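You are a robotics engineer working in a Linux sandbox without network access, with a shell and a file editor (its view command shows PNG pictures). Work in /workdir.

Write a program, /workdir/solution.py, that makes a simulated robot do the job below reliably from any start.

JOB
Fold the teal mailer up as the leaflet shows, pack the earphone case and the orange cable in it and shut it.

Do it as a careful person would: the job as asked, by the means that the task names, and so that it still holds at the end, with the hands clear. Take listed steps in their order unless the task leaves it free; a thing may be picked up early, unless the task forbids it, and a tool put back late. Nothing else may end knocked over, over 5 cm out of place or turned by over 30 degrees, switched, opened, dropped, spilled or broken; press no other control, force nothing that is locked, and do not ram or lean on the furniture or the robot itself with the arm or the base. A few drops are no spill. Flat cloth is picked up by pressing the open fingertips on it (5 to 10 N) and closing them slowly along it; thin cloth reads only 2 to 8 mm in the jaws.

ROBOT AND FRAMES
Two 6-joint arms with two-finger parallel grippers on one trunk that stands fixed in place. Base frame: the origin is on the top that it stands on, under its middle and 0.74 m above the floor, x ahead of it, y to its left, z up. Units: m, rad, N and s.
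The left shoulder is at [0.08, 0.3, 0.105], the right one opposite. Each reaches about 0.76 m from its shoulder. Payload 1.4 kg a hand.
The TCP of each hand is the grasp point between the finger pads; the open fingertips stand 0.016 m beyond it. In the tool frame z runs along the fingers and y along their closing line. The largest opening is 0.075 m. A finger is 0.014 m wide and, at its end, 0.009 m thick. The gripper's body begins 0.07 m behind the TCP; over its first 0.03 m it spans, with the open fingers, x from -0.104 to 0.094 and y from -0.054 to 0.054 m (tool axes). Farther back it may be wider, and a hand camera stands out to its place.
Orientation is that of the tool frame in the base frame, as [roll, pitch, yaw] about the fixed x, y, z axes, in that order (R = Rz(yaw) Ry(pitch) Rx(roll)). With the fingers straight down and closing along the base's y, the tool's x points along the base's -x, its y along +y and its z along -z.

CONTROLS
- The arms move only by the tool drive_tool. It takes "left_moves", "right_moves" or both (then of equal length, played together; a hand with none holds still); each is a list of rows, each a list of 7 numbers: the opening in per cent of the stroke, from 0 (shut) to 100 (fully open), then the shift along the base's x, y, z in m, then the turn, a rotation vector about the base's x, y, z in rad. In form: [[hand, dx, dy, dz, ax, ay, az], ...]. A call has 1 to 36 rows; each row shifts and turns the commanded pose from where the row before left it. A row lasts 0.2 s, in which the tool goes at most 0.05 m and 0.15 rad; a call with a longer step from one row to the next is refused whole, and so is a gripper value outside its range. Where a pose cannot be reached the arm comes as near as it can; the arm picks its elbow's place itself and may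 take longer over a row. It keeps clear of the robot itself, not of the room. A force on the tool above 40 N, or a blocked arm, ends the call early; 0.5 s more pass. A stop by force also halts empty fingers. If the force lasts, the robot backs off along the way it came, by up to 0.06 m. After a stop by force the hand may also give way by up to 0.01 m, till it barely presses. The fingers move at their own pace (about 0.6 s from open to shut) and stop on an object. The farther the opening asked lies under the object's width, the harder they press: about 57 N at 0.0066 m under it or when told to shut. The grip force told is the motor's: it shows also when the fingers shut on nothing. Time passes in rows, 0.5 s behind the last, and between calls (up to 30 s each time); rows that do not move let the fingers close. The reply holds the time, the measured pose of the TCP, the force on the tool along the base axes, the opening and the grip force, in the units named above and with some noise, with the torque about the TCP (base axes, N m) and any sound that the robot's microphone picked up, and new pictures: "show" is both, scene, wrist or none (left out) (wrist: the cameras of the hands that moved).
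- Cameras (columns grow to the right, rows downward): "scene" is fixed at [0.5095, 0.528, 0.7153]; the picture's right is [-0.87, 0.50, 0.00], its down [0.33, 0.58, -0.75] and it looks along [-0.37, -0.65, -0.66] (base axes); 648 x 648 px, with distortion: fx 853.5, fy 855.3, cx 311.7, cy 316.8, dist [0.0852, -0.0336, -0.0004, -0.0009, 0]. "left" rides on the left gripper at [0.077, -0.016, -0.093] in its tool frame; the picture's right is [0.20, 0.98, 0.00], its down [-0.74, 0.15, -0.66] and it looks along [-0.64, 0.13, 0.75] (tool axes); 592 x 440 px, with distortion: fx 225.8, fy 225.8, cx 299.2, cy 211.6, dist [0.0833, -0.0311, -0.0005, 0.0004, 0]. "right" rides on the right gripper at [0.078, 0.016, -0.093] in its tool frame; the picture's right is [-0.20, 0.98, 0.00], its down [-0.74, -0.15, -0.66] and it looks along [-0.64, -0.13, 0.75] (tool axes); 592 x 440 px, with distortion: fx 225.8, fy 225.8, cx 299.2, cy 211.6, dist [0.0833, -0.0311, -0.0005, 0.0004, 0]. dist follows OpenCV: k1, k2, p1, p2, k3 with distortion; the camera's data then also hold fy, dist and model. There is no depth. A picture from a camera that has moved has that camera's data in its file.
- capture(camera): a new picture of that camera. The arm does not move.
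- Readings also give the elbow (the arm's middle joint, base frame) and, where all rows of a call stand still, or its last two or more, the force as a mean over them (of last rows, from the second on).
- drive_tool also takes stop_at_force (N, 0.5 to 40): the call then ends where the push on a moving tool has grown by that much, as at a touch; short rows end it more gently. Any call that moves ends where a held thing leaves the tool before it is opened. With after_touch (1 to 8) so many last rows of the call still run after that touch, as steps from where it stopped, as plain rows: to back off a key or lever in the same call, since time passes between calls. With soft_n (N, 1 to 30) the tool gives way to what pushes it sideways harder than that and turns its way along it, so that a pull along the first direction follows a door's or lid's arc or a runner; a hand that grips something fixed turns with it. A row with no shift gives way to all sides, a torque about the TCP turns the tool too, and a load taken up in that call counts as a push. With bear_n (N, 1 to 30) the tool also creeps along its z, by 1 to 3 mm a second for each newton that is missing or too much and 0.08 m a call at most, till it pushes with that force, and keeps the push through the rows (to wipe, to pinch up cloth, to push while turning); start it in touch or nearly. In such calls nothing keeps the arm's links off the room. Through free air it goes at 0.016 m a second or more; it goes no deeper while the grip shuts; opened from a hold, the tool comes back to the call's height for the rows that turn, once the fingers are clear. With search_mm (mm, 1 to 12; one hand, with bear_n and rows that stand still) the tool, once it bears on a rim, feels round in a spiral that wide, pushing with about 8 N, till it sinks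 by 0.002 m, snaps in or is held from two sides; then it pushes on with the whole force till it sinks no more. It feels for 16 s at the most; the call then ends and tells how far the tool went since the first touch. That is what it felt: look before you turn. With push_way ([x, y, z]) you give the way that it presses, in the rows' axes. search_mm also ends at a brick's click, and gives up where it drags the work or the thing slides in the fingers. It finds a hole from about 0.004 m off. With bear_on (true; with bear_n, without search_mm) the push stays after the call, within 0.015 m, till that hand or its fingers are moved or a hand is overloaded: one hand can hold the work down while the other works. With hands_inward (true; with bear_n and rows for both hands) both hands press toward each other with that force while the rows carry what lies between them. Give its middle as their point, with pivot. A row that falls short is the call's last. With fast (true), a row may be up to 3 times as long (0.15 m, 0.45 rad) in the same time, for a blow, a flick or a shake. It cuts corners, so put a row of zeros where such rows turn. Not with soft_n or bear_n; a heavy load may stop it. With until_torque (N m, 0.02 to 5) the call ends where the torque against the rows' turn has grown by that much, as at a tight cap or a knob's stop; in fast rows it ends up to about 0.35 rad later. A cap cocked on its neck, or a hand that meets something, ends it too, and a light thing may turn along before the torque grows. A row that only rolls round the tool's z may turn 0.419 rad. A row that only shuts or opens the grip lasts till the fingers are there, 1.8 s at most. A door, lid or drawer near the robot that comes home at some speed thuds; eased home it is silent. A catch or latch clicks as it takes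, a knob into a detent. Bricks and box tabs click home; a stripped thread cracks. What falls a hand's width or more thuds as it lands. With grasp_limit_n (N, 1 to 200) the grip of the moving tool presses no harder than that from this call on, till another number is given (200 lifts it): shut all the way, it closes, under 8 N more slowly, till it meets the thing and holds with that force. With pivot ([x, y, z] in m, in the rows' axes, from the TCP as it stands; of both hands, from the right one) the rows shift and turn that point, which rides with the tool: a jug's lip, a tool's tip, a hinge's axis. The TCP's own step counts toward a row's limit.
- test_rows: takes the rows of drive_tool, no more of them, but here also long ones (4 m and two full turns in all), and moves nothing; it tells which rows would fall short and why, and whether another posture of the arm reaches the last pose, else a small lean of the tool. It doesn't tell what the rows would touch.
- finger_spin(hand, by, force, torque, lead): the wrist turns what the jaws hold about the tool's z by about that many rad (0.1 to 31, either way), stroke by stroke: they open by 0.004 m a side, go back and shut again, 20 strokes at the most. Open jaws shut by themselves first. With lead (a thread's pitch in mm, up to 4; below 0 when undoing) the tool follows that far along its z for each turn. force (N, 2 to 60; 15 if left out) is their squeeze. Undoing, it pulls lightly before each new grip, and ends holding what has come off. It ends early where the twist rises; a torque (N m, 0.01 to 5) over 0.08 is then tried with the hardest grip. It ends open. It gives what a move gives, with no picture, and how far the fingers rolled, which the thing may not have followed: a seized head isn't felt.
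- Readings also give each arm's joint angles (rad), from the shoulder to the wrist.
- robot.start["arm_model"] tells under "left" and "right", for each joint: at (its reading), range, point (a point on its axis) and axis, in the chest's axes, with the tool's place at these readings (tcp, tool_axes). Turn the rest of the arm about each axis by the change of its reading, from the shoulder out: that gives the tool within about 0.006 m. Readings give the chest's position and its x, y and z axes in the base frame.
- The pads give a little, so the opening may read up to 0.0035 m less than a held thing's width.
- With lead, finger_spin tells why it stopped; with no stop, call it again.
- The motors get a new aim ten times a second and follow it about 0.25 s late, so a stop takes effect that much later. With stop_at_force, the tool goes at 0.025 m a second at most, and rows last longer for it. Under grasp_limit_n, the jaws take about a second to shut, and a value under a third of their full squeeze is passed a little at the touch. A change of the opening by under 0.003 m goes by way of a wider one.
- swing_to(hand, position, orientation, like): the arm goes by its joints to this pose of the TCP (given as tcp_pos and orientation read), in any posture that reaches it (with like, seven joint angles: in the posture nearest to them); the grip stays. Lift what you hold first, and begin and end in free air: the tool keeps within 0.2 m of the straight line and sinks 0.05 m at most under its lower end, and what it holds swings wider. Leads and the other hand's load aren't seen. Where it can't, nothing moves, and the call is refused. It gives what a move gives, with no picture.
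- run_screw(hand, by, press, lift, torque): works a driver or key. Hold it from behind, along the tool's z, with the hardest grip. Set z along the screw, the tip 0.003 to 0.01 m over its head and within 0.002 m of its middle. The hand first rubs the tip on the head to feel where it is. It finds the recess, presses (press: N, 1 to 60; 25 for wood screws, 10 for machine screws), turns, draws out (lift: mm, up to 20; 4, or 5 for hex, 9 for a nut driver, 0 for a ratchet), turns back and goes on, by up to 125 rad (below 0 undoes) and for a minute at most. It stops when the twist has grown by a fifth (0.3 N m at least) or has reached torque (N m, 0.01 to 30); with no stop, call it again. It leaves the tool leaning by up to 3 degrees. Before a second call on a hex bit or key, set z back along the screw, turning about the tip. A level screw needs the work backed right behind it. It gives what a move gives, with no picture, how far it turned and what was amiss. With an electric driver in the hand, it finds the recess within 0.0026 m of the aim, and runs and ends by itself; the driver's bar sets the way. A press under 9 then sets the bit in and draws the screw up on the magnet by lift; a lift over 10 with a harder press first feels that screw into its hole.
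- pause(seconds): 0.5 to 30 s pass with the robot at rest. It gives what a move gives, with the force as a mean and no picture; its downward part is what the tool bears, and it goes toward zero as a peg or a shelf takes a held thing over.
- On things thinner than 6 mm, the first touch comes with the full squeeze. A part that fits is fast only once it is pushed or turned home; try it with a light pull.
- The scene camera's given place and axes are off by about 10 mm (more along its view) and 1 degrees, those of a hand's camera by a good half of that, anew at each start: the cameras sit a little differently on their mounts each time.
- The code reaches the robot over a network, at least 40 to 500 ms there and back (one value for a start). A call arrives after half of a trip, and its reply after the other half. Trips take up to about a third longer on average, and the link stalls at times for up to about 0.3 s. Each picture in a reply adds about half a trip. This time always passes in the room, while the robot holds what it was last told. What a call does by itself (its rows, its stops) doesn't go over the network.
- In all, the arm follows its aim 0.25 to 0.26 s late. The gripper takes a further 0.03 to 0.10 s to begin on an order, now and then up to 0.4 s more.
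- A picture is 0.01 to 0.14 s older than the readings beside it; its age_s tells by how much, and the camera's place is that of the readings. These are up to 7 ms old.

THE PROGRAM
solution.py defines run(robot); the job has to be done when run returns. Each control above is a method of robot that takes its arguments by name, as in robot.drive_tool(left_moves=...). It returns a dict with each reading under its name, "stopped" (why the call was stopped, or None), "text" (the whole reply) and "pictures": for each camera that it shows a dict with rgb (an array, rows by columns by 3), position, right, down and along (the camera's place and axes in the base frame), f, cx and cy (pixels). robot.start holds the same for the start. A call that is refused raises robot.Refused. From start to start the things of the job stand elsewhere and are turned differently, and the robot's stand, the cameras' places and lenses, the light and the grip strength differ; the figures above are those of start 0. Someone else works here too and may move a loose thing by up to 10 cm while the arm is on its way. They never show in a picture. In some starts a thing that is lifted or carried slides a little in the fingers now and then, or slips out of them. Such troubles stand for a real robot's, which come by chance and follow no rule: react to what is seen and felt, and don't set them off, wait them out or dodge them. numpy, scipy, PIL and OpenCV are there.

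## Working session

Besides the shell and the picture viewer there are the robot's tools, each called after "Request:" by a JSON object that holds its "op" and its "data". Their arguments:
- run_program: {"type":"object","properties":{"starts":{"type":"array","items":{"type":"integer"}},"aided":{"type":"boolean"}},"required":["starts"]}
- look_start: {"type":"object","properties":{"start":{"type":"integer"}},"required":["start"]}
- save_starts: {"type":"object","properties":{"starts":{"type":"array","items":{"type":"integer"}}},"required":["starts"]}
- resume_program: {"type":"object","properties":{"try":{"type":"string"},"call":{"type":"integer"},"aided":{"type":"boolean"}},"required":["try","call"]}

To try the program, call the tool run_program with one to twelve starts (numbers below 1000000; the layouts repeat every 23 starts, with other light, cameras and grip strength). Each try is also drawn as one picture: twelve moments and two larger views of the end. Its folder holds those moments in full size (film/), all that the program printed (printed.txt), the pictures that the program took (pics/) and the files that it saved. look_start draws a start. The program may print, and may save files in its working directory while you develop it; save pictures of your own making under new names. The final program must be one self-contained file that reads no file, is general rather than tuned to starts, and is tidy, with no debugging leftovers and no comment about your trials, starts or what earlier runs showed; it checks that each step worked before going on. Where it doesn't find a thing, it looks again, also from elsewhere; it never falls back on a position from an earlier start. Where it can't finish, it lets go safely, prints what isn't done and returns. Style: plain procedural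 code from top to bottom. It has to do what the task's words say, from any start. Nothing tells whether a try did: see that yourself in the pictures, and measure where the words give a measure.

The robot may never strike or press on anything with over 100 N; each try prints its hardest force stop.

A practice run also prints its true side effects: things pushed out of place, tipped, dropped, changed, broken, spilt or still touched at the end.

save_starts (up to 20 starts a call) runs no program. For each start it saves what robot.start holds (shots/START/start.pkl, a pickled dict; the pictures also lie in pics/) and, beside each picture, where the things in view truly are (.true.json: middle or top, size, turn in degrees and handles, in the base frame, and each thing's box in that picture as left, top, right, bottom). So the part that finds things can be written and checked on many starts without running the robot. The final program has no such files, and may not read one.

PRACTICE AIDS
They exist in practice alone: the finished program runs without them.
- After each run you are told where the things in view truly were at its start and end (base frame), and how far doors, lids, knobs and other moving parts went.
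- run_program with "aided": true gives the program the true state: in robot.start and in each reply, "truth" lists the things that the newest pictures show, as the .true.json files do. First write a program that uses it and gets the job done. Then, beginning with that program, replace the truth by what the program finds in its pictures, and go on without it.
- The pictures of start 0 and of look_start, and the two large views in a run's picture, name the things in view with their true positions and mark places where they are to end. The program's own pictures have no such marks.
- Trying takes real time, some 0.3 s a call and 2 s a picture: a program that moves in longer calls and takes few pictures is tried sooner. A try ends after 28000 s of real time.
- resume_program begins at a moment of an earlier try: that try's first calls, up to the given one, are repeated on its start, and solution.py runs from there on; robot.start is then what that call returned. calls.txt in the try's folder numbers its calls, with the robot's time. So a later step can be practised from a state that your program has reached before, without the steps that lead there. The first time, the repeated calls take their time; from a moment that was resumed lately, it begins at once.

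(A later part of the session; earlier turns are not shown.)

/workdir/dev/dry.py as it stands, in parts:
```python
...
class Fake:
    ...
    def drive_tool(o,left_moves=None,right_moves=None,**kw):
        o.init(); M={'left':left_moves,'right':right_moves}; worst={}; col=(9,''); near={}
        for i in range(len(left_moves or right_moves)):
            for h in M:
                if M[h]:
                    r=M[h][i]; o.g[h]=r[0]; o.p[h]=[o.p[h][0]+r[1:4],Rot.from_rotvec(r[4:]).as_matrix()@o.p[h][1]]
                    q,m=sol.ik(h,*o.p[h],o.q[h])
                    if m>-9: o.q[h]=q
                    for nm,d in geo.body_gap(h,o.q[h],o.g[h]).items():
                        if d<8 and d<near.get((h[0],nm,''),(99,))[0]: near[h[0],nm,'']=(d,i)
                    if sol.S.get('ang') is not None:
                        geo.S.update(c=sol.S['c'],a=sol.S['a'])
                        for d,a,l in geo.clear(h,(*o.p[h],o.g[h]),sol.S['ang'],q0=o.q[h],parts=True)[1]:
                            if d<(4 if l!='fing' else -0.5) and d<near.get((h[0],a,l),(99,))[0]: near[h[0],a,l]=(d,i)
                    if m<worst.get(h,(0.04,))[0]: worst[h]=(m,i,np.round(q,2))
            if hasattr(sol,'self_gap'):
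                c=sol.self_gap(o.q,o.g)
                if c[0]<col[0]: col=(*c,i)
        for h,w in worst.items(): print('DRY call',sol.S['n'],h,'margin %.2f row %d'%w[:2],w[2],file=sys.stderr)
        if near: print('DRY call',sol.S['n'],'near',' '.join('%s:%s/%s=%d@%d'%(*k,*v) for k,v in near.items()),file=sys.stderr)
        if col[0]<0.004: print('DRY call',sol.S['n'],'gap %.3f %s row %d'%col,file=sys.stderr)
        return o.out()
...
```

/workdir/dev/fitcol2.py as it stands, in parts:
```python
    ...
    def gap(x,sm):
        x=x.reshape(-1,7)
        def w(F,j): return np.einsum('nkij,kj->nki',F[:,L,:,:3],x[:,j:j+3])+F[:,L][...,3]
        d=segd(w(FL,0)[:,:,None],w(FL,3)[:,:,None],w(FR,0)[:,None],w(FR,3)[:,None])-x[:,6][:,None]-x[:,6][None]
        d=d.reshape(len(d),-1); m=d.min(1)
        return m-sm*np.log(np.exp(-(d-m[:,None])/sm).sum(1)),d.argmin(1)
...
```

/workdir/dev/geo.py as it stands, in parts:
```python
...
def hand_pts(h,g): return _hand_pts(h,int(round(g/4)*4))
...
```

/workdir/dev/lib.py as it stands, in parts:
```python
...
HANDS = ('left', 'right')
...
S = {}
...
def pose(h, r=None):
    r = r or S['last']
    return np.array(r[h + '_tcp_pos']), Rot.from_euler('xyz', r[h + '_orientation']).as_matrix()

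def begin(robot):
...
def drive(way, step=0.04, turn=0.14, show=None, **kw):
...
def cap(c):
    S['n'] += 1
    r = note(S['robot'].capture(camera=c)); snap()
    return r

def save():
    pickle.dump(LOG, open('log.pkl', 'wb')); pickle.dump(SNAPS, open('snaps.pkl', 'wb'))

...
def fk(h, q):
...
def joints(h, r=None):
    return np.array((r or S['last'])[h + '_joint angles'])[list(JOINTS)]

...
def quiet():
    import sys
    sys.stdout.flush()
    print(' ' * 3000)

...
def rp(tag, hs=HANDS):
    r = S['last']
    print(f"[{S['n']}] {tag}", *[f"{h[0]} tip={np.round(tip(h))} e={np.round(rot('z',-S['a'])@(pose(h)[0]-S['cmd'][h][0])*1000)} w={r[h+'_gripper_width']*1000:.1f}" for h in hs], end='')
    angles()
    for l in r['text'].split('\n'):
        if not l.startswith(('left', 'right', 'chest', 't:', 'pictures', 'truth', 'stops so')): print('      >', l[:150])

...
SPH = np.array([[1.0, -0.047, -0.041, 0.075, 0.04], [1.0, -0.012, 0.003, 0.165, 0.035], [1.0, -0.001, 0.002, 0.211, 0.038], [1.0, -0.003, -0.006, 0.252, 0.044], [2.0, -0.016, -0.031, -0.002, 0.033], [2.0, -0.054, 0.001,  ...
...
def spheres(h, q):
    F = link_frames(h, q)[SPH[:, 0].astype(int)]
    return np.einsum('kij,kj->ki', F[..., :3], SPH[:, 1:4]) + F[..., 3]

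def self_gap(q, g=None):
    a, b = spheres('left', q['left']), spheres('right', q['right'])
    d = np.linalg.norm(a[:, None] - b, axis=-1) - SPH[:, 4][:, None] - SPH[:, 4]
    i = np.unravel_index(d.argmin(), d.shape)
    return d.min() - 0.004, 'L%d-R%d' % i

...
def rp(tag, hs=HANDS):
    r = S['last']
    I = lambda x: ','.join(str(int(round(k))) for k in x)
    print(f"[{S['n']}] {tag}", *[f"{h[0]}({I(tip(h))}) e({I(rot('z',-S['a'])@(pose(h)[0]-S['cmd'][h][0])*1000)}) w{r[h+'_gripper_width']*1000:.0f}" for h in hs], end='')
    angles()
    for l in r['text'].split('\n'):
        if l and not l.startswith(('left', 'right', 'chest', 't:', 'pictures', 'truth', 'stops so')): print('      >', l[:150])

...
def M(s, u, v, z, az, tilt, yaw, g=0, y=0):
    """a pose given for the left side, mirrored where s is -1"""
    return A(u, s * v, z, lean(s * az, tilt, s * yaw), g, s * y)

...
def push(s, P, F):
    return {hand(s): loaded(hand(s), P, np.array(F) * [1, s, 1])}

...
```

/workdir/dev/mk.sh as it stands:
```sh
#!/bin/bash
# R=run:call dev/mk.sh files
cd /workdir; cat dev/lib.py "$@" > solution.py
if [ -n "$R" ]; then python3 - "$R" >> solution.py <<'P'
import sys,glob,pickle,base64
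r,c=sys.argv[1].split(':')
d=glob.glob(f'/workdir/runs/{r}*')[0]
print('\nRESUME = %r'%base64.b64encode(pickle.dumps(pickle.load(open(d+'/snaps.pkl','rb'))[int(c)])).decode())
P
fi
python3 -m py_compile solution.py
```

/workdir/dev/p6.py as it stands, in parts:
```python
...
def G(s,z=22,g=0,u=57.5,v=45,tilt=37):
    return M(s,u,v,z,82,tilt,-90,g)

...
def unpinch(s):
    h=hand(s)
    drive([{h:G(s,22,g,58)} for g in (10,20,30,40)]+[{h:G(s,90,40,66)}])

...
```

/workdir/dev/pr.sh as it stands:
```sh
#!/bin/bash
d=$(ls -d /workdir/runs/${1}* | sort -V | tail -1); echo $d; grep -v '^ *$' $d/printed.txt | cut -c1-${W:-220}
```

```bash
cd /workdir; dev/pr.sh
```

```text
/workdir/runs/046_start16
[59] deep r(0,-84,21) e(-3,-8,10) w39   [325, 28, 2] 87.0 0 B=8 Cr=98 EBl=88 EBr=90 EFl=90 EFr=90 F=90 Ir=53 Or=90
     2.4 [3.0, 0.7, 3.0] [0.06, 0.08, 0.03]
[60] close r(0,-95,22) e(-3,-12,13) w14   [326, 29, 2] 87.0 0 B=9 Cr=68 EBl=88 EBr=90 EFl=90 EFr=90 F=90 Ir=112 Or=90
     16.0 [5.4, 1.7, 5.6] [0.7, 0.25, -0.14]
[61] shut r(1,-94,19) e(-3,-10,12) w16   [326, 29, 2] 87.0 0 B=9 Cr=69 EBl=88 EBr=90 EFl=90 EFr=92 F=90 Ir=108 Or=90
     7.3 [3.1, -1.7, 5.9] [0.47, 0.02, -0.05]
[62] down16 r(0,-94,17) e(-7,-12,35) w16   [326, 29, 2] 87.0 0 B=9 Cr=69 EBl=88 EBr=90 EFl=90 EFr=91 F=90 Ir=108 Or=90
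     7.5 [-1.3, -4.7, 14.6] [0.54, -0.29, -0.01]
[63] down24 r(1,-93,16) e(-9,-13,52) w16   [326, 29, 2] 87.0 0 B=9 Cr=69 EBl=88 EBr=90 EFl=90 EFr=91 F=90 Ir=109 Or=90
     7.6 [-0.4, -3.9, 22.0] [0.75, -0.6, -0.04]
[64] down30 r(1,-93,15) e(-11,-13,64) w16   [326, 29, 2] 87.0 0 B=9 Cr=69 EBl=88 EBr=90 EFl=90 EFr=91 F=90 Ir=109 Or=90
     8.2 [-5.2, -6.6, 25.2] [0.93, -0.88, -0.01]
[65] open r(0,-81,14) e(0,-5,-4) w34   [326, 29, 2] 87.0 0 B=8 Cr=70 EBl=88 EBr=90 EFl=90 EFr=90 F=90 Ir=107 Or=90
     0.0 [5.9, 4.7, 0.7] [-0.1, 0.02, -0.09]
```

```bash
cd /workdir; cat > dev/m.py <<'E'

def run(robot):
    begin(robot); S['ang']=None; s=-1; h='right'
    def o(t): rp(t,[h]); print('    ',S['last'][h+'_grasp_force'],S['last'][h+'_wrist_force'],S['last'][h+'_wrist_torque'])
    def V(t,z,g,F): return push(s,M(s,0,97-g*.375-4.5+(65-z)*np.tan(np.radians(-t))*(t<0),z,90,t,0,g),F)
    for D in (14,22,28,34):
        drive([V(-10,18,27,(0,-1,-D))],step=0.006); o('down%d'%D)
    drive([V(-10,18,27,(0,-1,-3))],step=0.012)
    drive([dict(V(0,18,45,(0,0,0)),n=4)],grasp_limit_n=200); o('open')
    drive([V(0,100,45,(0,0,0))],step=0.02); o('out')
    cap('scene'); cap('right')
    save(); quiet()
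E
R=046:60 dev/mk.sh dev/p6.py dev/m.py; python3 dev/dry.py 16
```

```text
dry ok
```

Request:
{"op": "resume_program", "data": {"try": "046_start16", "call": 60, "aided": true}}

```text
start 16: the program ran to its end; ended at 151 s after 9 calls; force stops 0; side effects: parcel front is still touched; parcel flap is still touched; picture: runs/047_start16/film.png
truly, at the start (base frame, m): teal mailer middle [0.182, -0.076, 0.002], turned 77.0 degrees; earphone case middle [0.148, 0.215, 0.01], turned 98.0 degrees; teal mailer inside top [0.179, -0.075, 0.003], turned 77.0 degrees; orange cable middle [0.228, -0.438, 0.009], turned 178.0 degrees; yellow cloth middle [0.181, -0.615, 0.006]; teal mailer right inner wall middle [0.226, 0.113, 0.002], turned to 0.0 degrees (shut 90.0, open 0.0); blue towel middle [-0.093, -0.617, 0.01]; teal mailer right wall top middle [0.218, 0.08, 0.002], turned to 0.0 degrees (shut 90.0, open 0.0); teal mailer left inner wall middle [0.139, -0.265, 0.002], turned to 0.0 degrees (shut 90.0, open 0.0); teal mailer right front ear middle [0.292, 0.017, 0.002], turned to -0.0 degrees (shut 90.0, open 0.0); teal mailer right outer wall middle [0.21, 0.046, 0.002], turned to -0.0 degrees (shut 90.0, open 0.0); teal mailer left wall top middle [0.147, -0.232, 0.002], turned to 0.0 degrees (shut 90.0, open 0.0); teal mailer left front ear middle [0.241, -0.207, 0.002], turned to -0.0 degrees (shut 90.0, open 0.0); teal mailer left outer wall middle [0.155, -0.198, 0.002], turned to -0.0 degrees (shut 90.0, open 0.0); teal mailer right back ear middle [0.123, 0.056, 0.002], turned to 0.0 degrees (shut 90.0, open 0.0); teal mailer left back ear middle [0.072, -0.169, 0.002], turned to 0.0 degrees (shut 90.0, open 0.0)
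truly, at the end (base frame, m): teal mailer middle [0.326, 0.03, 0.002], turned 87.0 degrees; earphone case middle [0.148, 0.215, 0.01], turned 98.0 degrees; teal mailer inside top [0.322, 0.03, 0.003], turned 87.0 degrees; orange cable middle [0.228, -0.438, 0.009], turned 178.0 degrees; teal mailer left wall top middle [0.321, -0.061, 0.067], turned to 56.2 degrees (shut 90.0, open 0.0); teal mailer left inner wall middle [0.323, -0.031, 0.054], turned to 63.0 degrees (shut 90.0, open 0.0); teal mailer right front ear middle [0.362, 0.118, 0.032], turned to 89.7 degrees (shut 90.0, open 0.0); teal mailer left outer wall middle [0.321, -0.064, 0.034], turned to 89.1 degrees (shut 90.0, open 0.0); teal mailer front wall middle [0.382, 0.027, 0.033], turned to 89.4 degrees (shut 90.0, open 0.0); teal mailer right outer wall middle [0.332, 0.155, 0.002], turned to 0.5 degrees (shut 90.0, open 0.0); teal mailer left back ear middle [0.239, -0.056, 0.032], turned to 89.7 degrees (shut 90.0, open 0.0); teal mailer right wall top middle [0.333, 0.189, 0.002], turned to 0.1 degrees (shut 90.0, open 0.0); teal mailer back wall middle [0.238, 0.034, 0.007], turned to 8.3 degrees (shut 90.0, open 0.0); teal mailer right back ear middle [0.247, 0.124, 0.031], turned to 88.3 degrees (shut 90.0, open 0.0); teal mailer right inner wall middle [0.335, 0.224, 0.002], turned to 0.1 degrees (shut 90.0, open 0.0); teal mailer left lid wing middle [0.149, -0.062, 0.031], turned to 36.5 degrees (shut 90.0, open 0.0)
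truly, parts that move: teal mailer right inner wall turns from 90 (shut) to 0 (open) degrees: 0 at the start, 0 to 0.1 on the way, 0.1 at the end; teal mailer right wall top turns from 90 (shut) to 0 (open) degrees: 0 at the start, 0 to 0.1 on the way, 0.1 at the end; teal mailer left inner wall turns from 90 (shut) to 0 (open) degrees: 0 at the start, 0 to 111.7 on the way, 63 at the end; teal mailer right front ear turns from 90 (shut) to 0 (open) degrees: -0 at the start, -0 to 89.7 on the way, 89.7 at the end; teal mailer right outer wall turns from 90 (shut) to 0 (open) degrees: -0 at the start, -0 to 0.7 on the way, 0.5 at the end; teal mailer left wall top turns from 90 (shut) to 0 (open) degrees: 0 at the start, 0 to 99.2 on the way, 56.2 at the end; teal mailer left front ear turns from 90 (shut) to 0 (open) degrees: -0 at the start, -0 to -0 on the way, -0 at the end; teal mailer left outer wall turns from 90 (shut) to 0 (open) degrees: -0 at the start, -0 to 90.4 on the way, 89.1 at the end
```

```bash
cd /workdir; dev/pr.sh
```

```text
/workdir/runs/047_start16
STOPPED stopped in row 4 (right hand): the held thing left the tool; the commanded pose is now the measured one
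[61] down14 r(-1,-96,22) e(0,0,0) w21   [325, 27, 3] 87.0 1 B=8 Cr=72 EBl=88 EBr=90 EFl=90 F=89 Ir=102 Or=90 Wr=37
      > stopped in row 4 (right hand): the held thing left the tool; the commanded pose is now the measured one
     1.3 [1.1, -0.3, 1.0] [-0.01, 0.05, 0.02]
REACH ['right hand out of reach, approached as far as the arm can: row 6 (row 6: the arm would meet the other arm; short by 0.006 m and 0.0 rad)']
STOPPED None
[62] down22 r(2,-94,17) e(0,0,0) w19   [326, 30, 2] 87.0 0 B=8 Cr=70 EBl=88 EBr=90 EFl=90 F=89 Ir=109 Or=90 Wr=37
     0.0 [-1.5, -3.4, 9.4] [0.48, -0.49, -0.11]
REACH ['right hand out of reach, approached as far as the arm can: row 1 (row 1: the arm would meet the other arm; short by 0.006 m and 0.0 rad)']
STOPPED None
[63] down28 r(2,-94,17) e(0,0,0) w20   [326, 30, 2] 87.0 0 B=8 Cr=70 EBl=88 EBr=90 EFl=90 F=89 Ir=109 Or=90 Wr=37
     0.0 [-1.6, -4.2, 9.6] [0.47, -0.51, -0.11]
REACH ['right hand out of reach, approached as far as the arm can: row 1 (row 1: the arm would meet the other arm; short by 0.006 m and 0.0 rad)']
STOPPED None
[64] down34 r(2,-94,17) e(0,0,0) w20   [326, 30, 2] 87.0 0 B=8 Cr=69 EBl=88 EBr=90 EFl=90 F=89 Ir=109 Or=90 Wr=37
     0.1 [-2.5, -3.6, 9.1] [0.44, -0.55, -0.09]
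REACH ['right hand out of reach, approached as far as the arm can: row 1 (row 1: the arm would meet the other arm; short by 0.007 m and 0.017 rad)']
STOPPED None
[66] open r(7,-79,10) e(6,-3,-8) w33   [326, 30, 2] 87.0 0 B=8 Cr=69 EBl=88 EBr=90 EFl=90 F=89 Ir=109 Or=90 Wr=37
     0.0 [-0.7, -3.4, 8.4] [0.16, -0.39, -0.18]
[67] out r(5,-78,68) e(5,-2,-32) w34   [326, 30, 2] 87.0 0 B=8 Cr=56 EBl=88 EBr=90 EFl=90 F=89 Ir=63 Or=89 Wr=36
     0.7 [0.4, -1.5, -1.7] [-0.12, -0.05, -0.02]
```

```bash
cd /workdir; cat > dev/m.py <<'E'

def run(robot):
    begin(robot); S['ang']=None; s=-1; h='right'
    def o(t): rp(t,[h]); print('    ',S['last'][h+'_grasp_force'],S['last'][h+'_wrist_force'],S['last'][h+'_wrist_torque'])
    def V(t,z,v,F,g=0): return push(s,M(s,0,v,z,90,t,0,g),F)
    drive([dict(V(-10,18,93,(0,-1,-4)),n=4),dict(V(-10,18,93,(0,-1,-4)),n=3)],grasp_limit_n=14); o('shut')
    drive([{'left':G(1)}],step=0.012); unpinch(1); drive([{'left':G(1,110,40,60,140)}]); o('free')
    for D in (14,22,28,34):
        drive([V(-10,18,93,(0,-1,-D))],step=0.006); o('down%d'%D)
    drive([V(-10,18,93,(0,-1,-3))],step=0.012)
    drive([dict(V(0,18,86,(0,0,0),45),n=4)],grasp_limit_n=200); o('open')
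    drive([V(0,100,86,(0,0,0),45)],step=0.02); o('out')
    cap('scene'); cap('right')
    save(); quiet()
E
R=046:59 dev/mk.sh dev/p6.py dev/m.py; python3 dev/dry.py 16
```

```text
dry okDRY call 62 gap -0.024 L13-R6 row 5
```

Request:
{"op": "resume_program", "data": {"try": "046_start16", "call": 59, "aided": true}}

```text
start 16: the program ran to its end; ended at 158 s after 13 calls; force stops 0; side effects: parcel front is still touched; parcel left side is still touched; parcel left inner is still touched; picture: runs/048_start16/film.png
truly, at the start (base frame, m): teal mailer middle [0.182, -0.076, 0.002], turned 77.0 degrees; earphone case middle [0.148, 0.215, 0.01], turned 98.0 degrees; teal mailer inside top [0.179, -0.075, 0.003], turned 77.0 degrees; orange cable middle [0.228, -0.438, 0.009], turned 178.0 degrees; yellow cloth middle [0.181, -0.615, 0.006]; teal mailer right inner wall middle [0.226, 0.113, 0.002], turned to 0.0 degrees (shut 90.0, open 0.0); blue towel middle [-0.093, -0.617, 0.01]; teal mailer right wall top middle [0.218, 0.08, 0.002], turned to 0.0 degrees (shut 90.0, open 0.0); teal mailer left inner wall middle [0.139, -0.265, 0.002], turned to 0.0 degrees (shut 90.0, open 0.0); teal mailer right front ear middle [0.292, 0.017, 0.002], turned to -0.0 degrees (shut 90.0, open 0.0); teal mailer right outer wall middle [0.21, 0.046, 0.002], turned to -0.0 degrees (shut 90.0, open 0.0); teal mailer left wall top middle [0.147, -0.232, 0.002], turned to 0.0 degrees (shut 90.0, open 0.0); teal mailer left front ear middle [0.241, -0.207, 0.002], turned to -0.0 degrees (shut 90.0, open 0.0); teal mailer left outer wall middle [0.155, -0.198, 0.002], turned to -0.0 degrees (shut 90.0, open 0.0); teal mailer right back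 ear middle [0.123, 0.056, 0.002], turned to 0.0 degrees (shut 90.0, open 0.0); teal mailer left back ear middle [0.072, -0.169, 0.002], turned to 0.0 degrees (shut 90.0, open 0.0)
truly, at the end (base frame, m): teal mailer middle [0.339, 0.019, 0.056], turned 84.0 degrees; earphone case middle [0.148, 0.216, 0.01], turned 97.0 degrees; teal mailer inside top [0.335, 0.02, 0.056], turned 84.0 degrees; orange cable middle [0.228, -0.438, 0.009], turned 178.0 degrees; teal mailer left inner wall middle [0.317, -0.042, 0.106], turned to 73.2 degrees (shut 90.0, open 0.0); teal mailer left outer wall middle [0.318, -0.068, 0.101], turned to 87.0 degrees (shut 90.0, open 0.0); teal mailer left wall top middle [0.306, -0.059, 0.131], turned to 71.1 degrees (shut 90.0, open 0.0); teal mailer right front ear middle [0.371, 0.12, 0.082], turned to 72.6 degrees (shut 90.0, open 0.0); teal mailer left back ear middle [0.247, -0.06, 0.075], turned to 89.5 degrees (shut 90.0, open 0.0); teal mailer right wall top middle [0.356, 0.176, 0.03], turned to 0.2 degrees (shut 90.0, open 0.0); teal mailer right outer wall middle [0.353, 0.142, 0.035], turned to 1.0 degrees (shut 90.0, open 0.0); teal mailer front wall middle [0.383, 0.023, 0.107], turned to 85.0 degrees (shut 90.0, open 0.0); teal mailer right inner wall middle [0.36, 0.21, 0.025], turned to 0.1 degrees (shut 90.0, open 0.0); teal mailer back wall middle [0.256, 0.025, 0.035], turned to 21.5 degrees (shut 90.0, open 0.0); teal mailer right back ear middle [0.267, 0.118, 0.044], turned to 88.1 degrees (shut 90.0, open 0.0); teal mailer left lid wing middle [0.158, -0.063, 0.063], turned to 36.5 degrees (shut 90.0, open 0.0)
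truly, parts that move: teal mailer right inner wall turns from 90 (shut) to 0 (open) degrees: 0 at the start, 0 to 0.1 on the way, 0.1 at the end; teal mailer right wall top turns from 90 (shut) to 0 (open) degrees: 0 at the start, 0 to 0.2 on the way, 0.2 at the end; teal mailer left inner wall turns from 90 (shut) to 0 (open) degrees: 0 at the start, 0 to 99.7 on the way, 73.2 at the end; teal mailer right front ear turns from 90 (shut) to 0 (open) degrees: -0 at the start, -0 to 89.7 on the way, 72.6 at the end; teal mailer right outer wall turns from 90 (shut) to 0 (open) degrees: -0 at the start, -0 to 1 on the way, 1 at the end; teal mailer left wall top turns from 90 (shut) to 0 (open) degrees: 0 at the start, 0 to 99.2 on the way, 71.1 at the end; teal mailer left front ear turns from 90 (shut) to 0 (open) degrees: -0 at the start, -0 to -0 on the way, -0 at the end; teal mailer left outer wall turns from 90 (shut) to 0 (open) degrees: -0 at the start, -0 to 90.6 on the way, 87 at the end
```

```bash
cd /workdir; dev/pr.sh
```

```text
/workdir/runs/048_start16
[60] shut r(0,-89,20) e(-3,-3,11) w28   [325, 28, 2] 87.0 0 B=9 Cr=90 EBl=88 EBr=90 EFl=90 F=90 Ir=71 Or=90 Wr=37
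     12.5 [0.7, -0.8, 5.4] [0.61, -0.13, -0.11]
REACH ['left hand out of reach, approached as far as the arm can: row 5 (row 5: the arm would meet the other arm; short by 0.036 m and 0.0 rad)']
STOPPED None
[63] free r(1,-88,20) e(-2,-3,11) w28   [327, 29, 2] 86.0 0 B=9 Cr=88 EBl=88 EBr=90 EFl=72 F=89 Ir=75 Or=90 Wr=37
     8.6 [0.5, -0.8, 6.5] [0.43, 0.01, -0.1]
[64] down14 r(1,-86,19) e(-6,-3,33) w25   [326, 32, 2] 87.0 0 B=9 Cr=82 EBl=88 EBr=90 EFl=72 F=89 Ir=83 Or=90 Wr=37
     10.0 [0.0, -2.8, 14.5] [0.58, -0.06, -0.09]
[65] down22 r(1,-85,17) e(-9,-4,48) w25   [326, 32, 2] 87.0 0 B=9 Cr=82 EBl=88 EBr=90 EFl=72 F=89 Ir=83 Or=90 Wr=36
     12.5 [2.7, -2.1, 20.5] [0.64, 0.02, -0.05]
[66] down28 r(1,-85,15) e(-10,-4,59) w25   [326, 32, 2] 87.0 0 B=9 Cr=82 EBl=88 EBr=90 EFl=72 F=89 Ir=84 Or=90 Wr=36
     13.7 [-4.1, -5.3, 24.0] [0.86, -0.47, -0.04]
[67] down34 r(0,-86,11) e(-12,-6,69) w25   [326, 32, 2] 87.0 0 B=9 Cr=82 EBl=88 EBr=90 EFl=72 F=89 Ir=84 Or=91 Wr=36
     13.5 [-2.4, -3.4, 29.2] [0.83, -0.56, -0.01]
[69] open r(-1,-84,17) e(-1,2,-1) w34   [325, 27, 3] 87.0 2 B=10 Cr=76 EBl=88 EBr=90 EFl=72 F=87 Ir=79 Or=88 Wr=36
     0.2 [-1.4, -1.3, -1.8] [0.01, -0.07, 0.0]
[70] out r(-1,-87,97) e(-1,-1,-3) w34   [339, 19, 56] 84.0 24 B=22 Cr=71 EBl=88 EBr=90 EFl=73 F=85 Ir=73 Or=87 Wr=36
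     1.5 [-1.1, -0.8, -1.9] [0.05, -0.09, 0.02]
```

```bash
cd /workdir; cat > dev/m.py <<'E'

def run(robot):
    begin(robot); S['ang']=None; s=-1; h='right'
    def o(t): rp(t,[h]); print('    ',S['last'][h+'_grasp_force'],S['last'][h+'_wrist_force'],S['last'][h+'_wrist_torque'])
    def V(t,z,v,F,g=0): return push(s,M(s,0,v,z,90,t,0,g),F)
    drive([{'left':G(1)}],step=0.012); drive([{'left':G(1,22,g,58)} for g in (15,30)]+[{'left':G(1,75,30,60,88)},{'left':G(1,110,30,60,170)}]); o('free')
    drive([dict(V(-13,18,93,(0,0,-8),48),n=2),dict(V(-13,18,95,(0,0,-8)),n=5)]); o('shut')
    drive([dict(V(-10,18,95,(0,0,-8)),n=4)],grasp_limit_n=11); o('light')
    for D in (16,24,32):
        drive([V(-10,18,95,(0,0,-D))],step=0.006); o('down%d'%D)
    drive([V(-10,18,93,(0,0,-3))],step=0.012)
    drive([dict(V(0,18,86,(0,0,0),45),n=4)],grasp_limit_n=200); o('open')
    cap('scene'); cap('right')
    save(); quiet()
E
R=046:59 dev/mk.sh dev/p6.py dev/m.py; python3 dev/dry.py 16
```

```text
dry ok
```

Request:
{"op": "resume_program", "data": {"try": "046_start16", "call": 59, "aided": true}}

```text
start 16: the program ran to its end; ended at 152 s after 11 calls; force stops 0; side effects: parcel front is still touched; parcel flap is still touched; parcel left side is still touched; parcel left inner is still touched; picture: runs/049_start16/film.png
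truly, at the start (base frame, m): teal mailer middle [0.182, -0.076, 0.002], turned 77.0 degrees; earphone case middle [0.148, 0.215, 0.01], turned 98.0 degrees; teal mailer inside top [0.179, -0.075, 0.003], turned 77.0 degrees; orange cable middle [0.228, -0.438, 0.009], turned 178.0 degrees; yellow cloth middle [0.181, -0.615, 0.006]; teal mailer right inner wall middle [0.226, 0.113, 0.002], turned to 0.0 degrees (shut 90.0, open 0.0); blue towel middle [-0.093, -0.617, 0.01]; teal mailer right wall top middle [0.218, 0.08, 0.002], turned to 0.0 degrees (shut 90.0, open 0.0); teal mailer left inner wall middle [0.139, -0.265, 0.002], turned to 0.0 degrees (shut 90.0, open 0.0); teal mailer right front ear middle [0.292, 0.017, 0.002], turned to -0.0 degrees (shut 90.0, open 0.0); teal mailer right outer wall middle [0.21, 0.046, 0.002], turned to -0.0 degrees (shut 90.0, open 0.0); teal mailer left wall top middle [0.147, -0.232, 0.002], turned to 0.0 degrees (shut 90.0, open 0.0); teal mailer left front ear middle [0.241, -0.207, 0.002], turned to -0.0 degrees (shut 90.0, open 0.0); teal mailer left outer wall middle [0.155, -0.198, 0.002], turned to -0.0 degrees (shut 90.0, open 0.0); teal mailer right back ear middle [0.123, 0.056, 0.002], turned to 0.0 degrees (shut 90.0, open 0.0); teal mailer left back ear middle [0.072, -0.169, 0.002], turned to 0.0 degrees (shut 90.0, open 0.0)
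truly, at the end (base frame, m): teal mailer middle [0.325, 0.03, 0.002], turned 87.0 degrees; earphone case middle [0.148, 0.216, 0.01], turned 98.0 degrees; teal mailer inside top [0.321, 0.03, 0.003], turned 87.0 degrees; orange cable middle [0.228, -0.438, 0.009], turned 178.0 degrees; teal mailer left inner wall middle [0.321, -0.045, 0.037], turned to 66.3 degrees (shut 90.0, open 0.0); teal mailer left outer wall middle [0.32, -0.064, 0.033], turned to 88.7 degrees (shut 90.0, open 0.0); teal mailer left wall top middle [0.32, -0.061, 0.065], turned to 89.9 degrees (shut 90.0, open 0.0); teal mailer right front ear middle [0.363, 0.118, 0.033], turned to 89.7 degrees (shut 90.0, open 0.0); teal mailer front wall middle [0.383, 0.027, 0.033], turned to 86.5 degrees (shut 90.0, open 0.0); teal mailer left back ear middle [0.238, -0.055, 0.031], turned to 89.6 degrees (shut 90.0, open 0.0); teal mailer right outer wall middle [0.332, 0.155, 0.002], turned to 0.0 degrees (shut 90.0, open 0.0); teal mailer back wall middle [0.237, 0.035, 0.006], turned to 8.5 degrees (shut 90.0, open 0.0); teal mailer right back ear middle [0.248, 0.125, 0.031], turned to 88.1 degrees (shut 90.0, open 0.0); teal mailer right inner wall middle [0.336, 0.224, 0.002], turned to -0.0 degrees (shut 90.0, open 0.0); teal mailer left lid wing middle [0.148, -0.061, 0.031], turned to 36.5 degrees (shut 90.0, open 0.0); teal mailer lid middle [0.152, 0.039, 0.017], turned to -2.4 degrees (shut 90.0, open 0.0)
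truly, parts that move: teal mailer right inner wall turns from 90 (shut) to 0 (open) degrees: 0 at the start, 0 to 0.1 on the way, -0 at the end; teal mailer right wall top turns from 90 (shut) to 0 (open) degrees: 0 at the start, 0 to 0.1 on the way, -0 at the end; teal mailer left inner wall turns from 90 (shut) to 0 (open) degrees: 0 at the start, 0 to 81.1 on the way, 66.3 at the end; teal mailer right front ear turns from 90 (shut) to 0 (open) degrees: -0 at the start, -0 to 89.7 on the way, 89.7 at the end; teal mailer right outer wall turns from 90 (shut) to 0 (open) degrees: -0 at the start, -0 to 0.8 on the way, 0 at the end; teal mailer left wall top turns from 90 (shut) to 0 (open) degrees: 0 at the start, 0 to 99.3 on the way, 89.9 at the end; teal mailer left front ear turns from 90 (shut) to 0 (open) degrees: -0 at the start, -0 to -0 on the way, -0 at the end; teal mailer left outer wall turns from 90 (shut) to 0 (open) degrees: -0 at the start, -0 to 90.5 on the way, 88.7 at the end
```

```bash
cd /workdir; dev/pr.sh
```

```text
/workdir/runs/049_start16
REACH ['left hand out of reach, approached as far as the arm can: row 4 (row 4: the arm would meet the other arm; short by 0.005 m and 0.017 rad)']
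STOPPED None
REACH ['left hand out of reach, approached as far as the arm can: row 1 (row 1: the arm would meet the other arm; short by 0.004 m and 0.017 rad)']
STOPPED None
[61] free r(1,-85,20) e(-2,-9,9) w36   [327, 29, 2] 86.0 0 B=9 Cr=99 EBl=88 EBr=90 EFl=90 F=89 Ir=57 Or=90 Wr=37
     1.0 [-0.7, -2.5, 3.8] [0.03, 0.03, -0.02]
REACH ['right hand out of reach, approached as far as the arm can: row 1 (row 1: the arm would meet the other arm; short by 0.009 m and 0.035 rad)']
STOPPED None
[62] shut r(1,-85,20) e(0,0,0) w36   [327, 29, 2] 86.0 0 B=9 Cr=99 EBl=88 EBr=90 EFl=90 F=89 Ir=57 Or=90 Wr=37
     1.3 [0.0, -2.4, 2.6] [0.08, 0.02, 0.01]
REACH ['right hand out of reach, approached as far as the arm can: row 1 (row 1: the arm would meet the other arm; short by 0.005 m and 0.0 rad)']
STOPPED None
[63] light r(2,-78,20) e(0,0,0) w29   [325, 38, 2] 88.0 0 B=9 Cr=94 EBl=88 EBr=90 EFl=90 F=89 Ir=67 Or=90 Wr=36
     7.2 [-0.6, -2.8, 3.6] [0.29, -0.03, -0.05]
REACH ['right hand out of reach, approached as far as the arm can: row 1 (row 1: the arm would meet the other arm; short by 0.006 m and 0.0 rad)']
STOPPED None
[64] down16 r(2,-78,20) e(0,0,0) w29   [325, 38, 2] 88.0 0 B=9 Cr=94 EBl=88 EBr=90 EFl=90 F=89 Ir=67 Or=90 Wr=36
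     6.2 [-0.6, -2.2, 3.6] [0.29, 0.0, -0.04]
REACH ['right hand out of reach, approached as far as the arm can: row 1 (row 1: the arm would meet the other arm; short by 0.005 m and 0.0 rad)']
STOPPED None
[65] down24 r(2,-76,20) e(0,0,0) w27   [325, 41, 2] 89.0 0 B=9 Cr=88 EBl=88 EBr=90 EFl=90 F=89 Ir=74 Or=90 Wr=36
     8.2 [1.4, -0.3, 4.4] [0.34, 0.13, -0.04]
REACH ['right hand out of reach, approached as far as the arm can: row 1 (row 1: the arm would meet the other arm; short by 0.006 m and 0.0 rad)']
STOPPED None
[66] down32 r(2,-76,20) e(0,0,0) w27   [325, 41, 2] 89.0 0 B=9 Cr=88 EBl=88 EBr=90 EFl=90 F=89 Ir=74 Or=90 Wr=36
     8.4 [2.0, -0.5, 4.1] [0.32, 0.14, -0.02]
[68] open r(3,-82,11) e(3,5,-8) w33   [325, 30, 2] 87.0 0 B=8 Cr=90 EBl=88 EBr=90 EFl=90 F=86 Ir=66 Or=89 Wr=36
     0.6 [0.0, 0.4, 0.7] [-0.02, -0.08, -0.04]
```

```bash
cd /workdir; python3 - <<'E'
import sys,pickle; sys.path.insert(0,'dev')
from geo import *
exec(open('dev/p6.py').read())
sn=pickle.load(open('runs/049_start16/snaps.pkl','rb')); L=pickle.load(open('runs/049_start16/log.pkl','rb'))
S.update(sn[61])
print(S['c'],S['a'])
for r in L[1:4]:
    for h in HANDS: print(h,r[h+'_tcp_pos'],r[h+'_orientation'],np.round(r[h+'_joint angles'],2), r[h+'_elbow'])
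    q={h:joints(h,r) for h in HANDS}; print(self_gap(q))
    P={h:hand_pts(h,40)[0]@pose(h,r)[1].T+pose(h,r)[0]*1000 for h in HANDS}
    d=np.linalg.norm(P['left'][:,None]-P['right'],axis=-1); i=np.unravel_index(d.argmin(),d.shape); print(d.min(),hand_pts('left',40)[0][i[0]],hand_pts('right',40)[0][i[1]])
    for a,b in (HANDS,HANDS[::-1]):
        sp=spheres(b,q[b])[:9]*1000; d=np.linalg.norm(P[a][:,None]-sp,axis=-1)-SPH[:9,4]*1000; i=np.unravel_index(d.argmin(),d.shape); print(a,d.min(),hand_pts(a,40)[0][i[0]],i[1])
print(gap(G(1,75,30,60,88),sn[59]['cmd']['right']) if 59 in sn else '')
E
sed -n 1,39p dev/fitcol2.py | cut -c1-200 | head -30
```

```text
[0.325 0.028 0.   ] -3.0
left [0.3859, 0.0831, 0.0337] [-3.047, 0.632, 1.564] [ 0.42  0.4   0.    1.74  0.81  0.96 -1.12] [0.1727, 0.2524, 0.3477]
right [0.3212, -0.0538, 0.0377] [-2.964, 0.003, 3.082] [0.73 0.61 0.   1.39 1.27 1.7  0.8 ] [0.1857, -0.1845, 0.3197]
(np.float64(0.014961059893410452), 'L11-R6')
34.71614763762473 [-104.   42.  -70.] [-104.   54. -100.]
left 2.574636642754342 [-104.   24.  -85.] 6
right 96.0522926210844 [-104.   54. -100.] 6
left [0.3831, 0.0865, 0.028] [-3.024, 0.611, 1.578] [ 0.42  0.41  0.    1.74  0.83  0.97 -1.13] [0.1788, 0.2474, 0.3498]
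right [0.3213, -0.0537, 0.0376] [-2.964, 0.005, 3.084] [0.73 0.61 0.   1.39 1.27 1.7  0.8 ] [0.1857, -0.1845, 0.3197]
(np.float64(0.017792611895203796), 'L11-R6')
31.176760081277056 [-104.   42.  -70.] [-104.   54. -100.]
left 7.56894305325644 [-104.   24.  -85.] 6
right 92.42785305547912 [-104.   54. -100.] 6
left [0.3823, 0.0855, 0.0281] [-3.025, 0.611, 1.573] [ 0.43  0.41  0.    1.74  0.83  0.97 -1.13] [0.1788, 0.2474, 0.3498]
right [0.3213, -0.0536, 0.0376] [-2.965, 0.005, 3.084] [0.73 0.61 0.   1.39 1.27 1.7  0.8 ] [0.1857, -0.1845, 0.3197]
(np.float64(0.017741717226017483), 'L11-R6')
29.969647303160954 [-104.   42.  -70.] [-104.   54. -100.]
left 6.6119268473520165 [-104.   24.  -85.] 6
right 90.86216740181538 [-104.   54. -100.] 6

import sys,pickle,numpy as np
sys.path.insert(0,'/workdir/dev')
from lib import *
from scipy.optimize import least_squares
load_arms(pickle.load(open('/workdir/shots/19/start.pkl','rb')))
D=pickle.load(open('/workdir/dev/col2.pkl','rb'))
def frames(h,q):
    p,R,pts,axs=fk(h,q); s=1 if h=='left' else -1
    n=np.array([-np.sin(np.arctan2(*(pts[3]-pts[0])[1::-1])),np.cos(np.arctan2(*(pts[3]-pts[0])[1::-1])),0]); n=axs[1]*np.sign(axs[1]@n)
    def F(o,z,y):
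        z=z/np.linalg.norm(z); y=y-z*(y@z); y/=np.linalg.norm(y); return np.c_[np.cross(y,z),y*s,z,o]
    return np.array([F(pts[1],pts[2]-pts[1],axs[1]),F(pts[2],pts[3]-pts[2],axs[1]),F(pts[3],axs[4]*np.sign(axs[4]@np.cross(axs[1],pts[4]-pts[3])),axs[1]),np.c_[R[:,0],R[:,1]*s,R[:,2],p]])
def segd(a,b,c,d):
    u=b-a;v=d-c;w=a-c
    A=(u*u).sum(-1)+1e-12;B=(u*v).sum(-1);C=(v*v).sum(-1)+1e-12;Dd=(u*w).sum(-1);E=(v*w).sum(-1)
    s=np.clip((B*E-C*Dd)/(A*C-B*B+1e-12),0,1); t=np.clip((B*s+E)/C,0,1); s=np.clip((B*t-Dd)/A,0,1)
    return np.linalg.norm(w+u*s[...,None]-v*t[...,None],axis=-1)
if __name__=='__main__':
  P=[d for d in D if d[0]=='pair' and d[1]!='body']
  FL=np.array([frames('left',d[3][-1]) for d in P]); FR=np.array([frames('right',d[4]) for d in P]); hit=np.array([d[1]=='pair' for d in P]); g=np.array([d[5] for d in P])
  print(np.round(np.linalg.inv(FL[0,2,:,:3])@(fk('left',P[0][3][-1])[2][4]-FL[0,2,:,3]),3))
  inits={'a':[(1,0,0,0,0,0,.25,.04),(3,-.044,0,-.22,-.044,0,-.09,.05),(3,-.044,0,-.09,0,0,0,.02),(3,0,0,-.12,.085,-.016,-.1,.03),(3,-.06,-.04,-.09,-.06,.04,-.09,.04)],
   'b':[(1,0,0,0,0,0,.25,.04),(2,0,0,0,.08,0,0,.04),(3,-.044,0,-.16,-.044,0,-.09,.05),(3,0,0,-.07,0,0,0,.02),(3,0,0,-.12,.085,-.016,-.1,.03),(3,-.044,-.04,-.09,-.044,.04,-.09,.04)],
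   'c':[(1,0,0,0,0,0,.25,.04),(3,0,0,-.2,0,0,-.05,.07)],
   'd':[(1,0,0,0,0,0,.25,.04),(3,-.044,0,-.2,-.044,0,-.1,.07),(3,0,0,-.1,0,0,0,.04),(3,0,0,-.1,.08,0,-.1,.04)]}
  for k,I in inits.items():
    I=np.array(I); L=I[:,0].astype(int)
    def gap(x,sm):
        x=x.reshape(-1,7)
        def w(F,j): return np.einsum('nkij,kj->nki',F[:,L,:,:3],x[:,j:j+3])+F[:,L][...,3]
```

```bash
cd /workdir; S=1.3 C=2 CROP=150,250,712,712 python3 dev/sheet.py '*_scene'
```

```text
/workdir/runs/049_start16 1 (730, 600)
```

View /tmp/a.png

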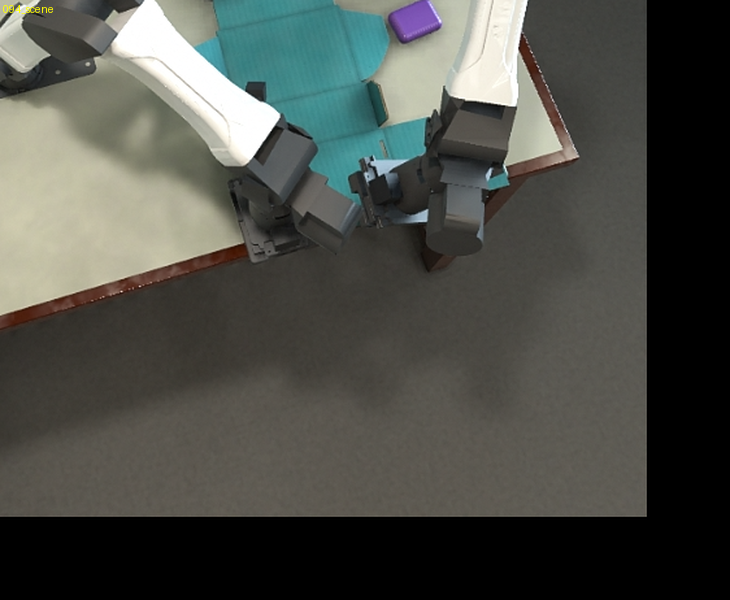

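```bash
cd /workdir; cat >> dev/geo.py <<'E'

def pair_gap(q,g):
    P={}; sp={}
    for h in HANDS:
        p,R,_,_=fk(h,q[h]); P[h]=hand_pts(h,g[h])[0][::2]@R.T+p*1000; sp[h]=spheres(h,q[h])[:9]*1000
    rad=SPH[:9,4]*1000
    from scipy.spatial import cKDTree
    out=[(cKDTree(P['left']).query(P['right'])[0].min()-4,'hands')]
    for a,b in (HANDS,HANDS[::-1]):
        d=np.linalg.norm(P[a][:,None]-sp[b],axis=-1)-rad; out.append((d.min()-3,a[0]+'hand-'+b[0]+str(d.min(0).argmin())))
    g0=self_gap(q); out.append((g0[0]*1000,g0[1]))
    d,n=min(out); return d/1000,n
E
sed -i 's/c=sol.self_gap(o.q,o.g)/c=geo.pair_gap(o.q,o.g)/; s/if hasattr(sol,.self_gap.):/if True:/' dev/dry.py
cat > dev/m.py <<'E'

def run(robot):
    begin(robot); S['ang']=None; s=-1; h='right'
    def o(t): rp(t,[h]); print('    ',S['last'][h+'_grasp_force'],S['last'][h+'_wrist_force'],S['last'][h+'_wrist_torque'])
    def V(t,z,v,F,g=0): return push(s,M(s,0,v,z,90,t,0,g),F)
    drive([{'left':G(1)}],step=0.012); drive([{'left':G(1,22,g,58)} for g in (15,30)]+[{'left':G(1,75,30,60,88)},{'left':G(1,110,30,60,190)}]); o('free')
    drive([dict(V(0,22,77,(0,-1,-3),42),n=3),dict(V(-13,18,85,(0,0,-3),48),n=3)]); o('deep')
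    drive([dict(V(-13,18,93,(0,0,-8),48),n=1),dict(V(-13,18,95,(0,0,-8)),n=5)]); o('shut')
    drive([dict(V(-10,18,95,(0,0,-8)),n=4)],grasp_limit_n=11); o('light')
    for D in (16,24,32):
        drive([V(-10,18,95,(0,0,-D))],step=0.006); o('down%d'%D)
    drive([V(-10,18,93,(0,0,-3))],step=0.012)
    drive([dict(V(0,18,86,(0,0,0),45),n=4)],grasp_limit_n=200); o('open')
    cap('scene'); cap('right')
    save(); quiet()
E
R=045:58 dev/mk.sh dev/p6.py dev/m.py; python3 dev/dry.py 16
```

```text
dry ok
```

Request:
{"op": "resume_program", "data": {"try": "045_start16", "call": 58, "aided": true}}

```text
start 16: the program ran to its end; ended at 156 s after 12 calls; force stops 0; side effects: parcel left inner is still touched; picture: runs/050_start16/film.png
truly, at the start (base frame, m): teal mailer middle [0.182, -0.076, 0.002], turned 77.0 degrees; earphone case middle [0.148, 0.215, 0.01], turned 98.0 degrees; teal mailer inside top [0.179, -0.075, 0.003], turned 77.0 degrees; orange cable middle [0.228, -0.438, 0.009], turned 178.0 degrees; yellow cloth middle [0.181, -0.615, 0.006]; teal mailer right inner wall middle [0.226, 0.113, 0.002], turned to 0.0 degrees (shut 90.0, open 0.0); blue towel middle [-0.093, -0.617, 0.01]; teal mailer right wall top middle [0.218, 0.08, 0.002], turned to 0.0 degrees (shut 90.0, open 0.0); teal mailer left inner wall middle [0.139, -0.265, 0.002], turned to 0.0 degrees (shut 90.0, open 0.0); teal mailer right front ear middle [0.292, 0.017, 0.002], turned to -0.0 degrees (shut 90.0, open 0.0); teal mailer right outer wall middle [0.21, 0.046, 0.002], turned to -0.0 degrees (shut 90.0, open 0.0); teal mailer left wall top middle [0.147, -0.232, 0.002], turned to 0.0 degrees (shut 90.0, open 0.0); teal mailer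 left front ear middle [0.241, -0.207, 0.002], turned to -0.0 degrees (shut 90.0, open 0.0); teal mailer left outer wall middle [0.155, -0.198, 0.002], turned to -0.0 degrees (shut 90.0, open 0.0); teal mailer right back ear middle [0.123, 0.056, 0.002], turned to 0.0 degrees (shut 90.0, open 0.0); teal mailer left back ear middle [0.072, -0.169, 0.002], turned to 0.0 degrees (shut 90.0, open 0.0)
truly, at the end (base frame, m): teal mailer middle [0.326, 0.041, 0.006], turned 89.0 degrees; earphone case middle [0.148, 0.218, 0.01], turned 96.0 degrees; teal mailer inside top [0.322, 0.041, 0.007], turned 89.0 degrees; orange cable middle [0.228, -0.438, 0.009], turned 178.0 degrees; teal mailer left outer wall middle [0.322, -0.052, 0.037], turned to 89.6 degrees (shut 90.0, open 0.0); teal mailer left inner wall middle [0.322, -0.045, 0.039], turned to 99.6 degrees (shut 90.0, open 0.0); teal mailer left wall top middle [0.32, -0.049, 0.069], turned to 79.9 degrees (shut 90.0, open 0.0); teal mailer left back ear middle [0.24, -0.047, 0.029], turned to 90.3 degrees (shut 90.0, open 0.0); teal mailer right front ear middle [0.36, 0.132, 0.04], turned to 86.8 degrees (shut 90.0, open 0.0); teal mailer right wall top middle [0.329, 0.201, 0.006], turned to 0.1 degrees (shut 90.0, open 0.0); teal mailer front wall middle [0.383, 0.04, 0.041], turned to 85.0 degrees (shut 90.0, open 0.0); teal mailer right outer wall middle [0.328, 0.166, 0.006], turned to 0.4 degrees (shut 90.0, open 0.0); teal mailer right inner wall middle [0.329, 0.235, 0.007], turned to 0.0 degrees (shut 90.0, open 0.0); teal mailer back wall middle [0.238, 0.043, 0.004], turned to 8.4 degrees (shut 90.0, open 0.0); teal mailer left lid wing middle [0.151, -0.057, 0.022], turned to 36.4 degrees (shut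 90.0, open 0.0); teal mailer right back ear middle [0.243, 0.133, 0.029], turned to 88.0 degrees (shut 90.0, open 0.0)
truly, parts that move: teal mailer right inner wall turns from 90 (shut) to 0 (open) degrees: 0 at the start, 0 to 0.1 on the way, 0 at the end; teal mailer right wall top turns from 90 (shut) to 0 (open) degrees: 0 at the start, 0 to 0.1 on the way, 0.1 at the end; teal mailer left inner wall turns from 90 (shut) to 0 (open) degrees: 0 at the start, 0 to 116.6 on the way, 99.6 at the end; teal mailer right front ear turns from 90 (shut) to 0 (open) degrees: -0 at the start, -0 to 89.7 on the way, 86.8 at the end; teal mailer right outer wall turns from 90 (shut) to 0 (open) degrees: -0 at the start, -0 to 1.9 on the way, 0.4 at the end; teal mailer left wall top turns from 90 (shut) to 0 (open) degrees: 0 at the start, 0 to 99.2 on the way, 79.9 at the end; teal mailer left front ear turns from 90 (shut) to 0 (open) degrees: -0 at the start, -0 to -0 on the way, -0 at the end; teal mailer left outer wall turns from 90 (shut) to 0 (open) degrees: -0 at the start, -0 to 90.4 on the way, 89.6 at the end
```

```bash
cd /workdir; dev/pr.sh
```

```text
/workdir/runs/050_start16
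STOPPED stopped in row 7 (right hand): the held thing left the tool; the commanded pose is now the measured one
[60] free r(0,-87,31) e(-2,-8,10) w21   [324, 28, 2] 88.0 0 B=9 Cr=99 EBl=88 EBr=90 EFl=87 F=89 Ir=60 Or=90 Wr=37
      > stopped in row 7 (right hand): the held thing left the tool; the commanded pose is now the measured one
     4.5 [-0.4, -0.3, -0.6] [-0.07, 0.06, -0.01]
[61] deep r(1,-89,26) e(-1,-6,15) w36   [325, 29, 2] 88.0 0 B=8 Cr=94 EBl=88 EBr=90 EFl=87 F=85 Ir=62 Or=89 Wr=36
     0.4 [-3.7, -3.3, 0.8] [0.13, 0.0, 0.01]
[62] shut r(4,-77,28) e(0,12,29) w8   [326, 47, 4] 90.0 2 B=7 Cr=63 EBl=88 EBr=90 EFl=87 F=85 Ir=117 Ol=2 Or=90 Wr=36
     57.6 [-0.9, -2.0, 8.2] [1.57, -0.2, 0.09]
[63] light r(4,-79,22) e(0,12,22) w10   [325, 47, 2] 89.0 0 B=8 Cr=68 EBl=88 EBr=90 EFl=87 F=85 Ir=112 Or=90 Wr=36
     9.9 [-0.7, 0.4, 3.6] [0.36, 0.01, 0.0]
[64] down16 r(5,-78,19) e(-2,11,36) w9   [325, 47, 2] 89.0 0 B=8 Cr=80 EBl=88 EBr=90 EFl=87 F=85 Ir=100 Or=90 Wr=36
      > heard: click, click
     9.3 [-1.6, -0.7, 11.7] [0.5, -0.04, -0.01]
[65] down24 r(5,-78,15) e(-4,10,50) w10   [325, 47, 2] 89.0 0 B=8 Cr=80 EBl=88 EBr=90 EFl=87 F=85 Ir=100 Or=90 Wr=36
     11.2 [-2.2, 1.3, 17.3] [0.5, -0.03, 0.0]
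[66] down32 r(5,-78,10) e(-5,10,62) w10   [325, 47, 2] 89.0 0 B=8 Cr=80 EBl=88 EBr=90 EFl=87 F=85 Ir=100 Or=90 Wr=36
     11.9 [-4.4, -0.9, 21.4] [0.63, -0.61, 0.14]
[68] open r(-1,-93,25) e(-1,-7,7) w34   [326, 41, 6] 89.0 4 B=8 Cr=80 EBl=88 EBr=90 EFl=87 F=85 Ir=100 Or=90 Wr=36
     0.0 [0.2, 0.2, -0.4] [-0.03, -0.03, -0.04]
```

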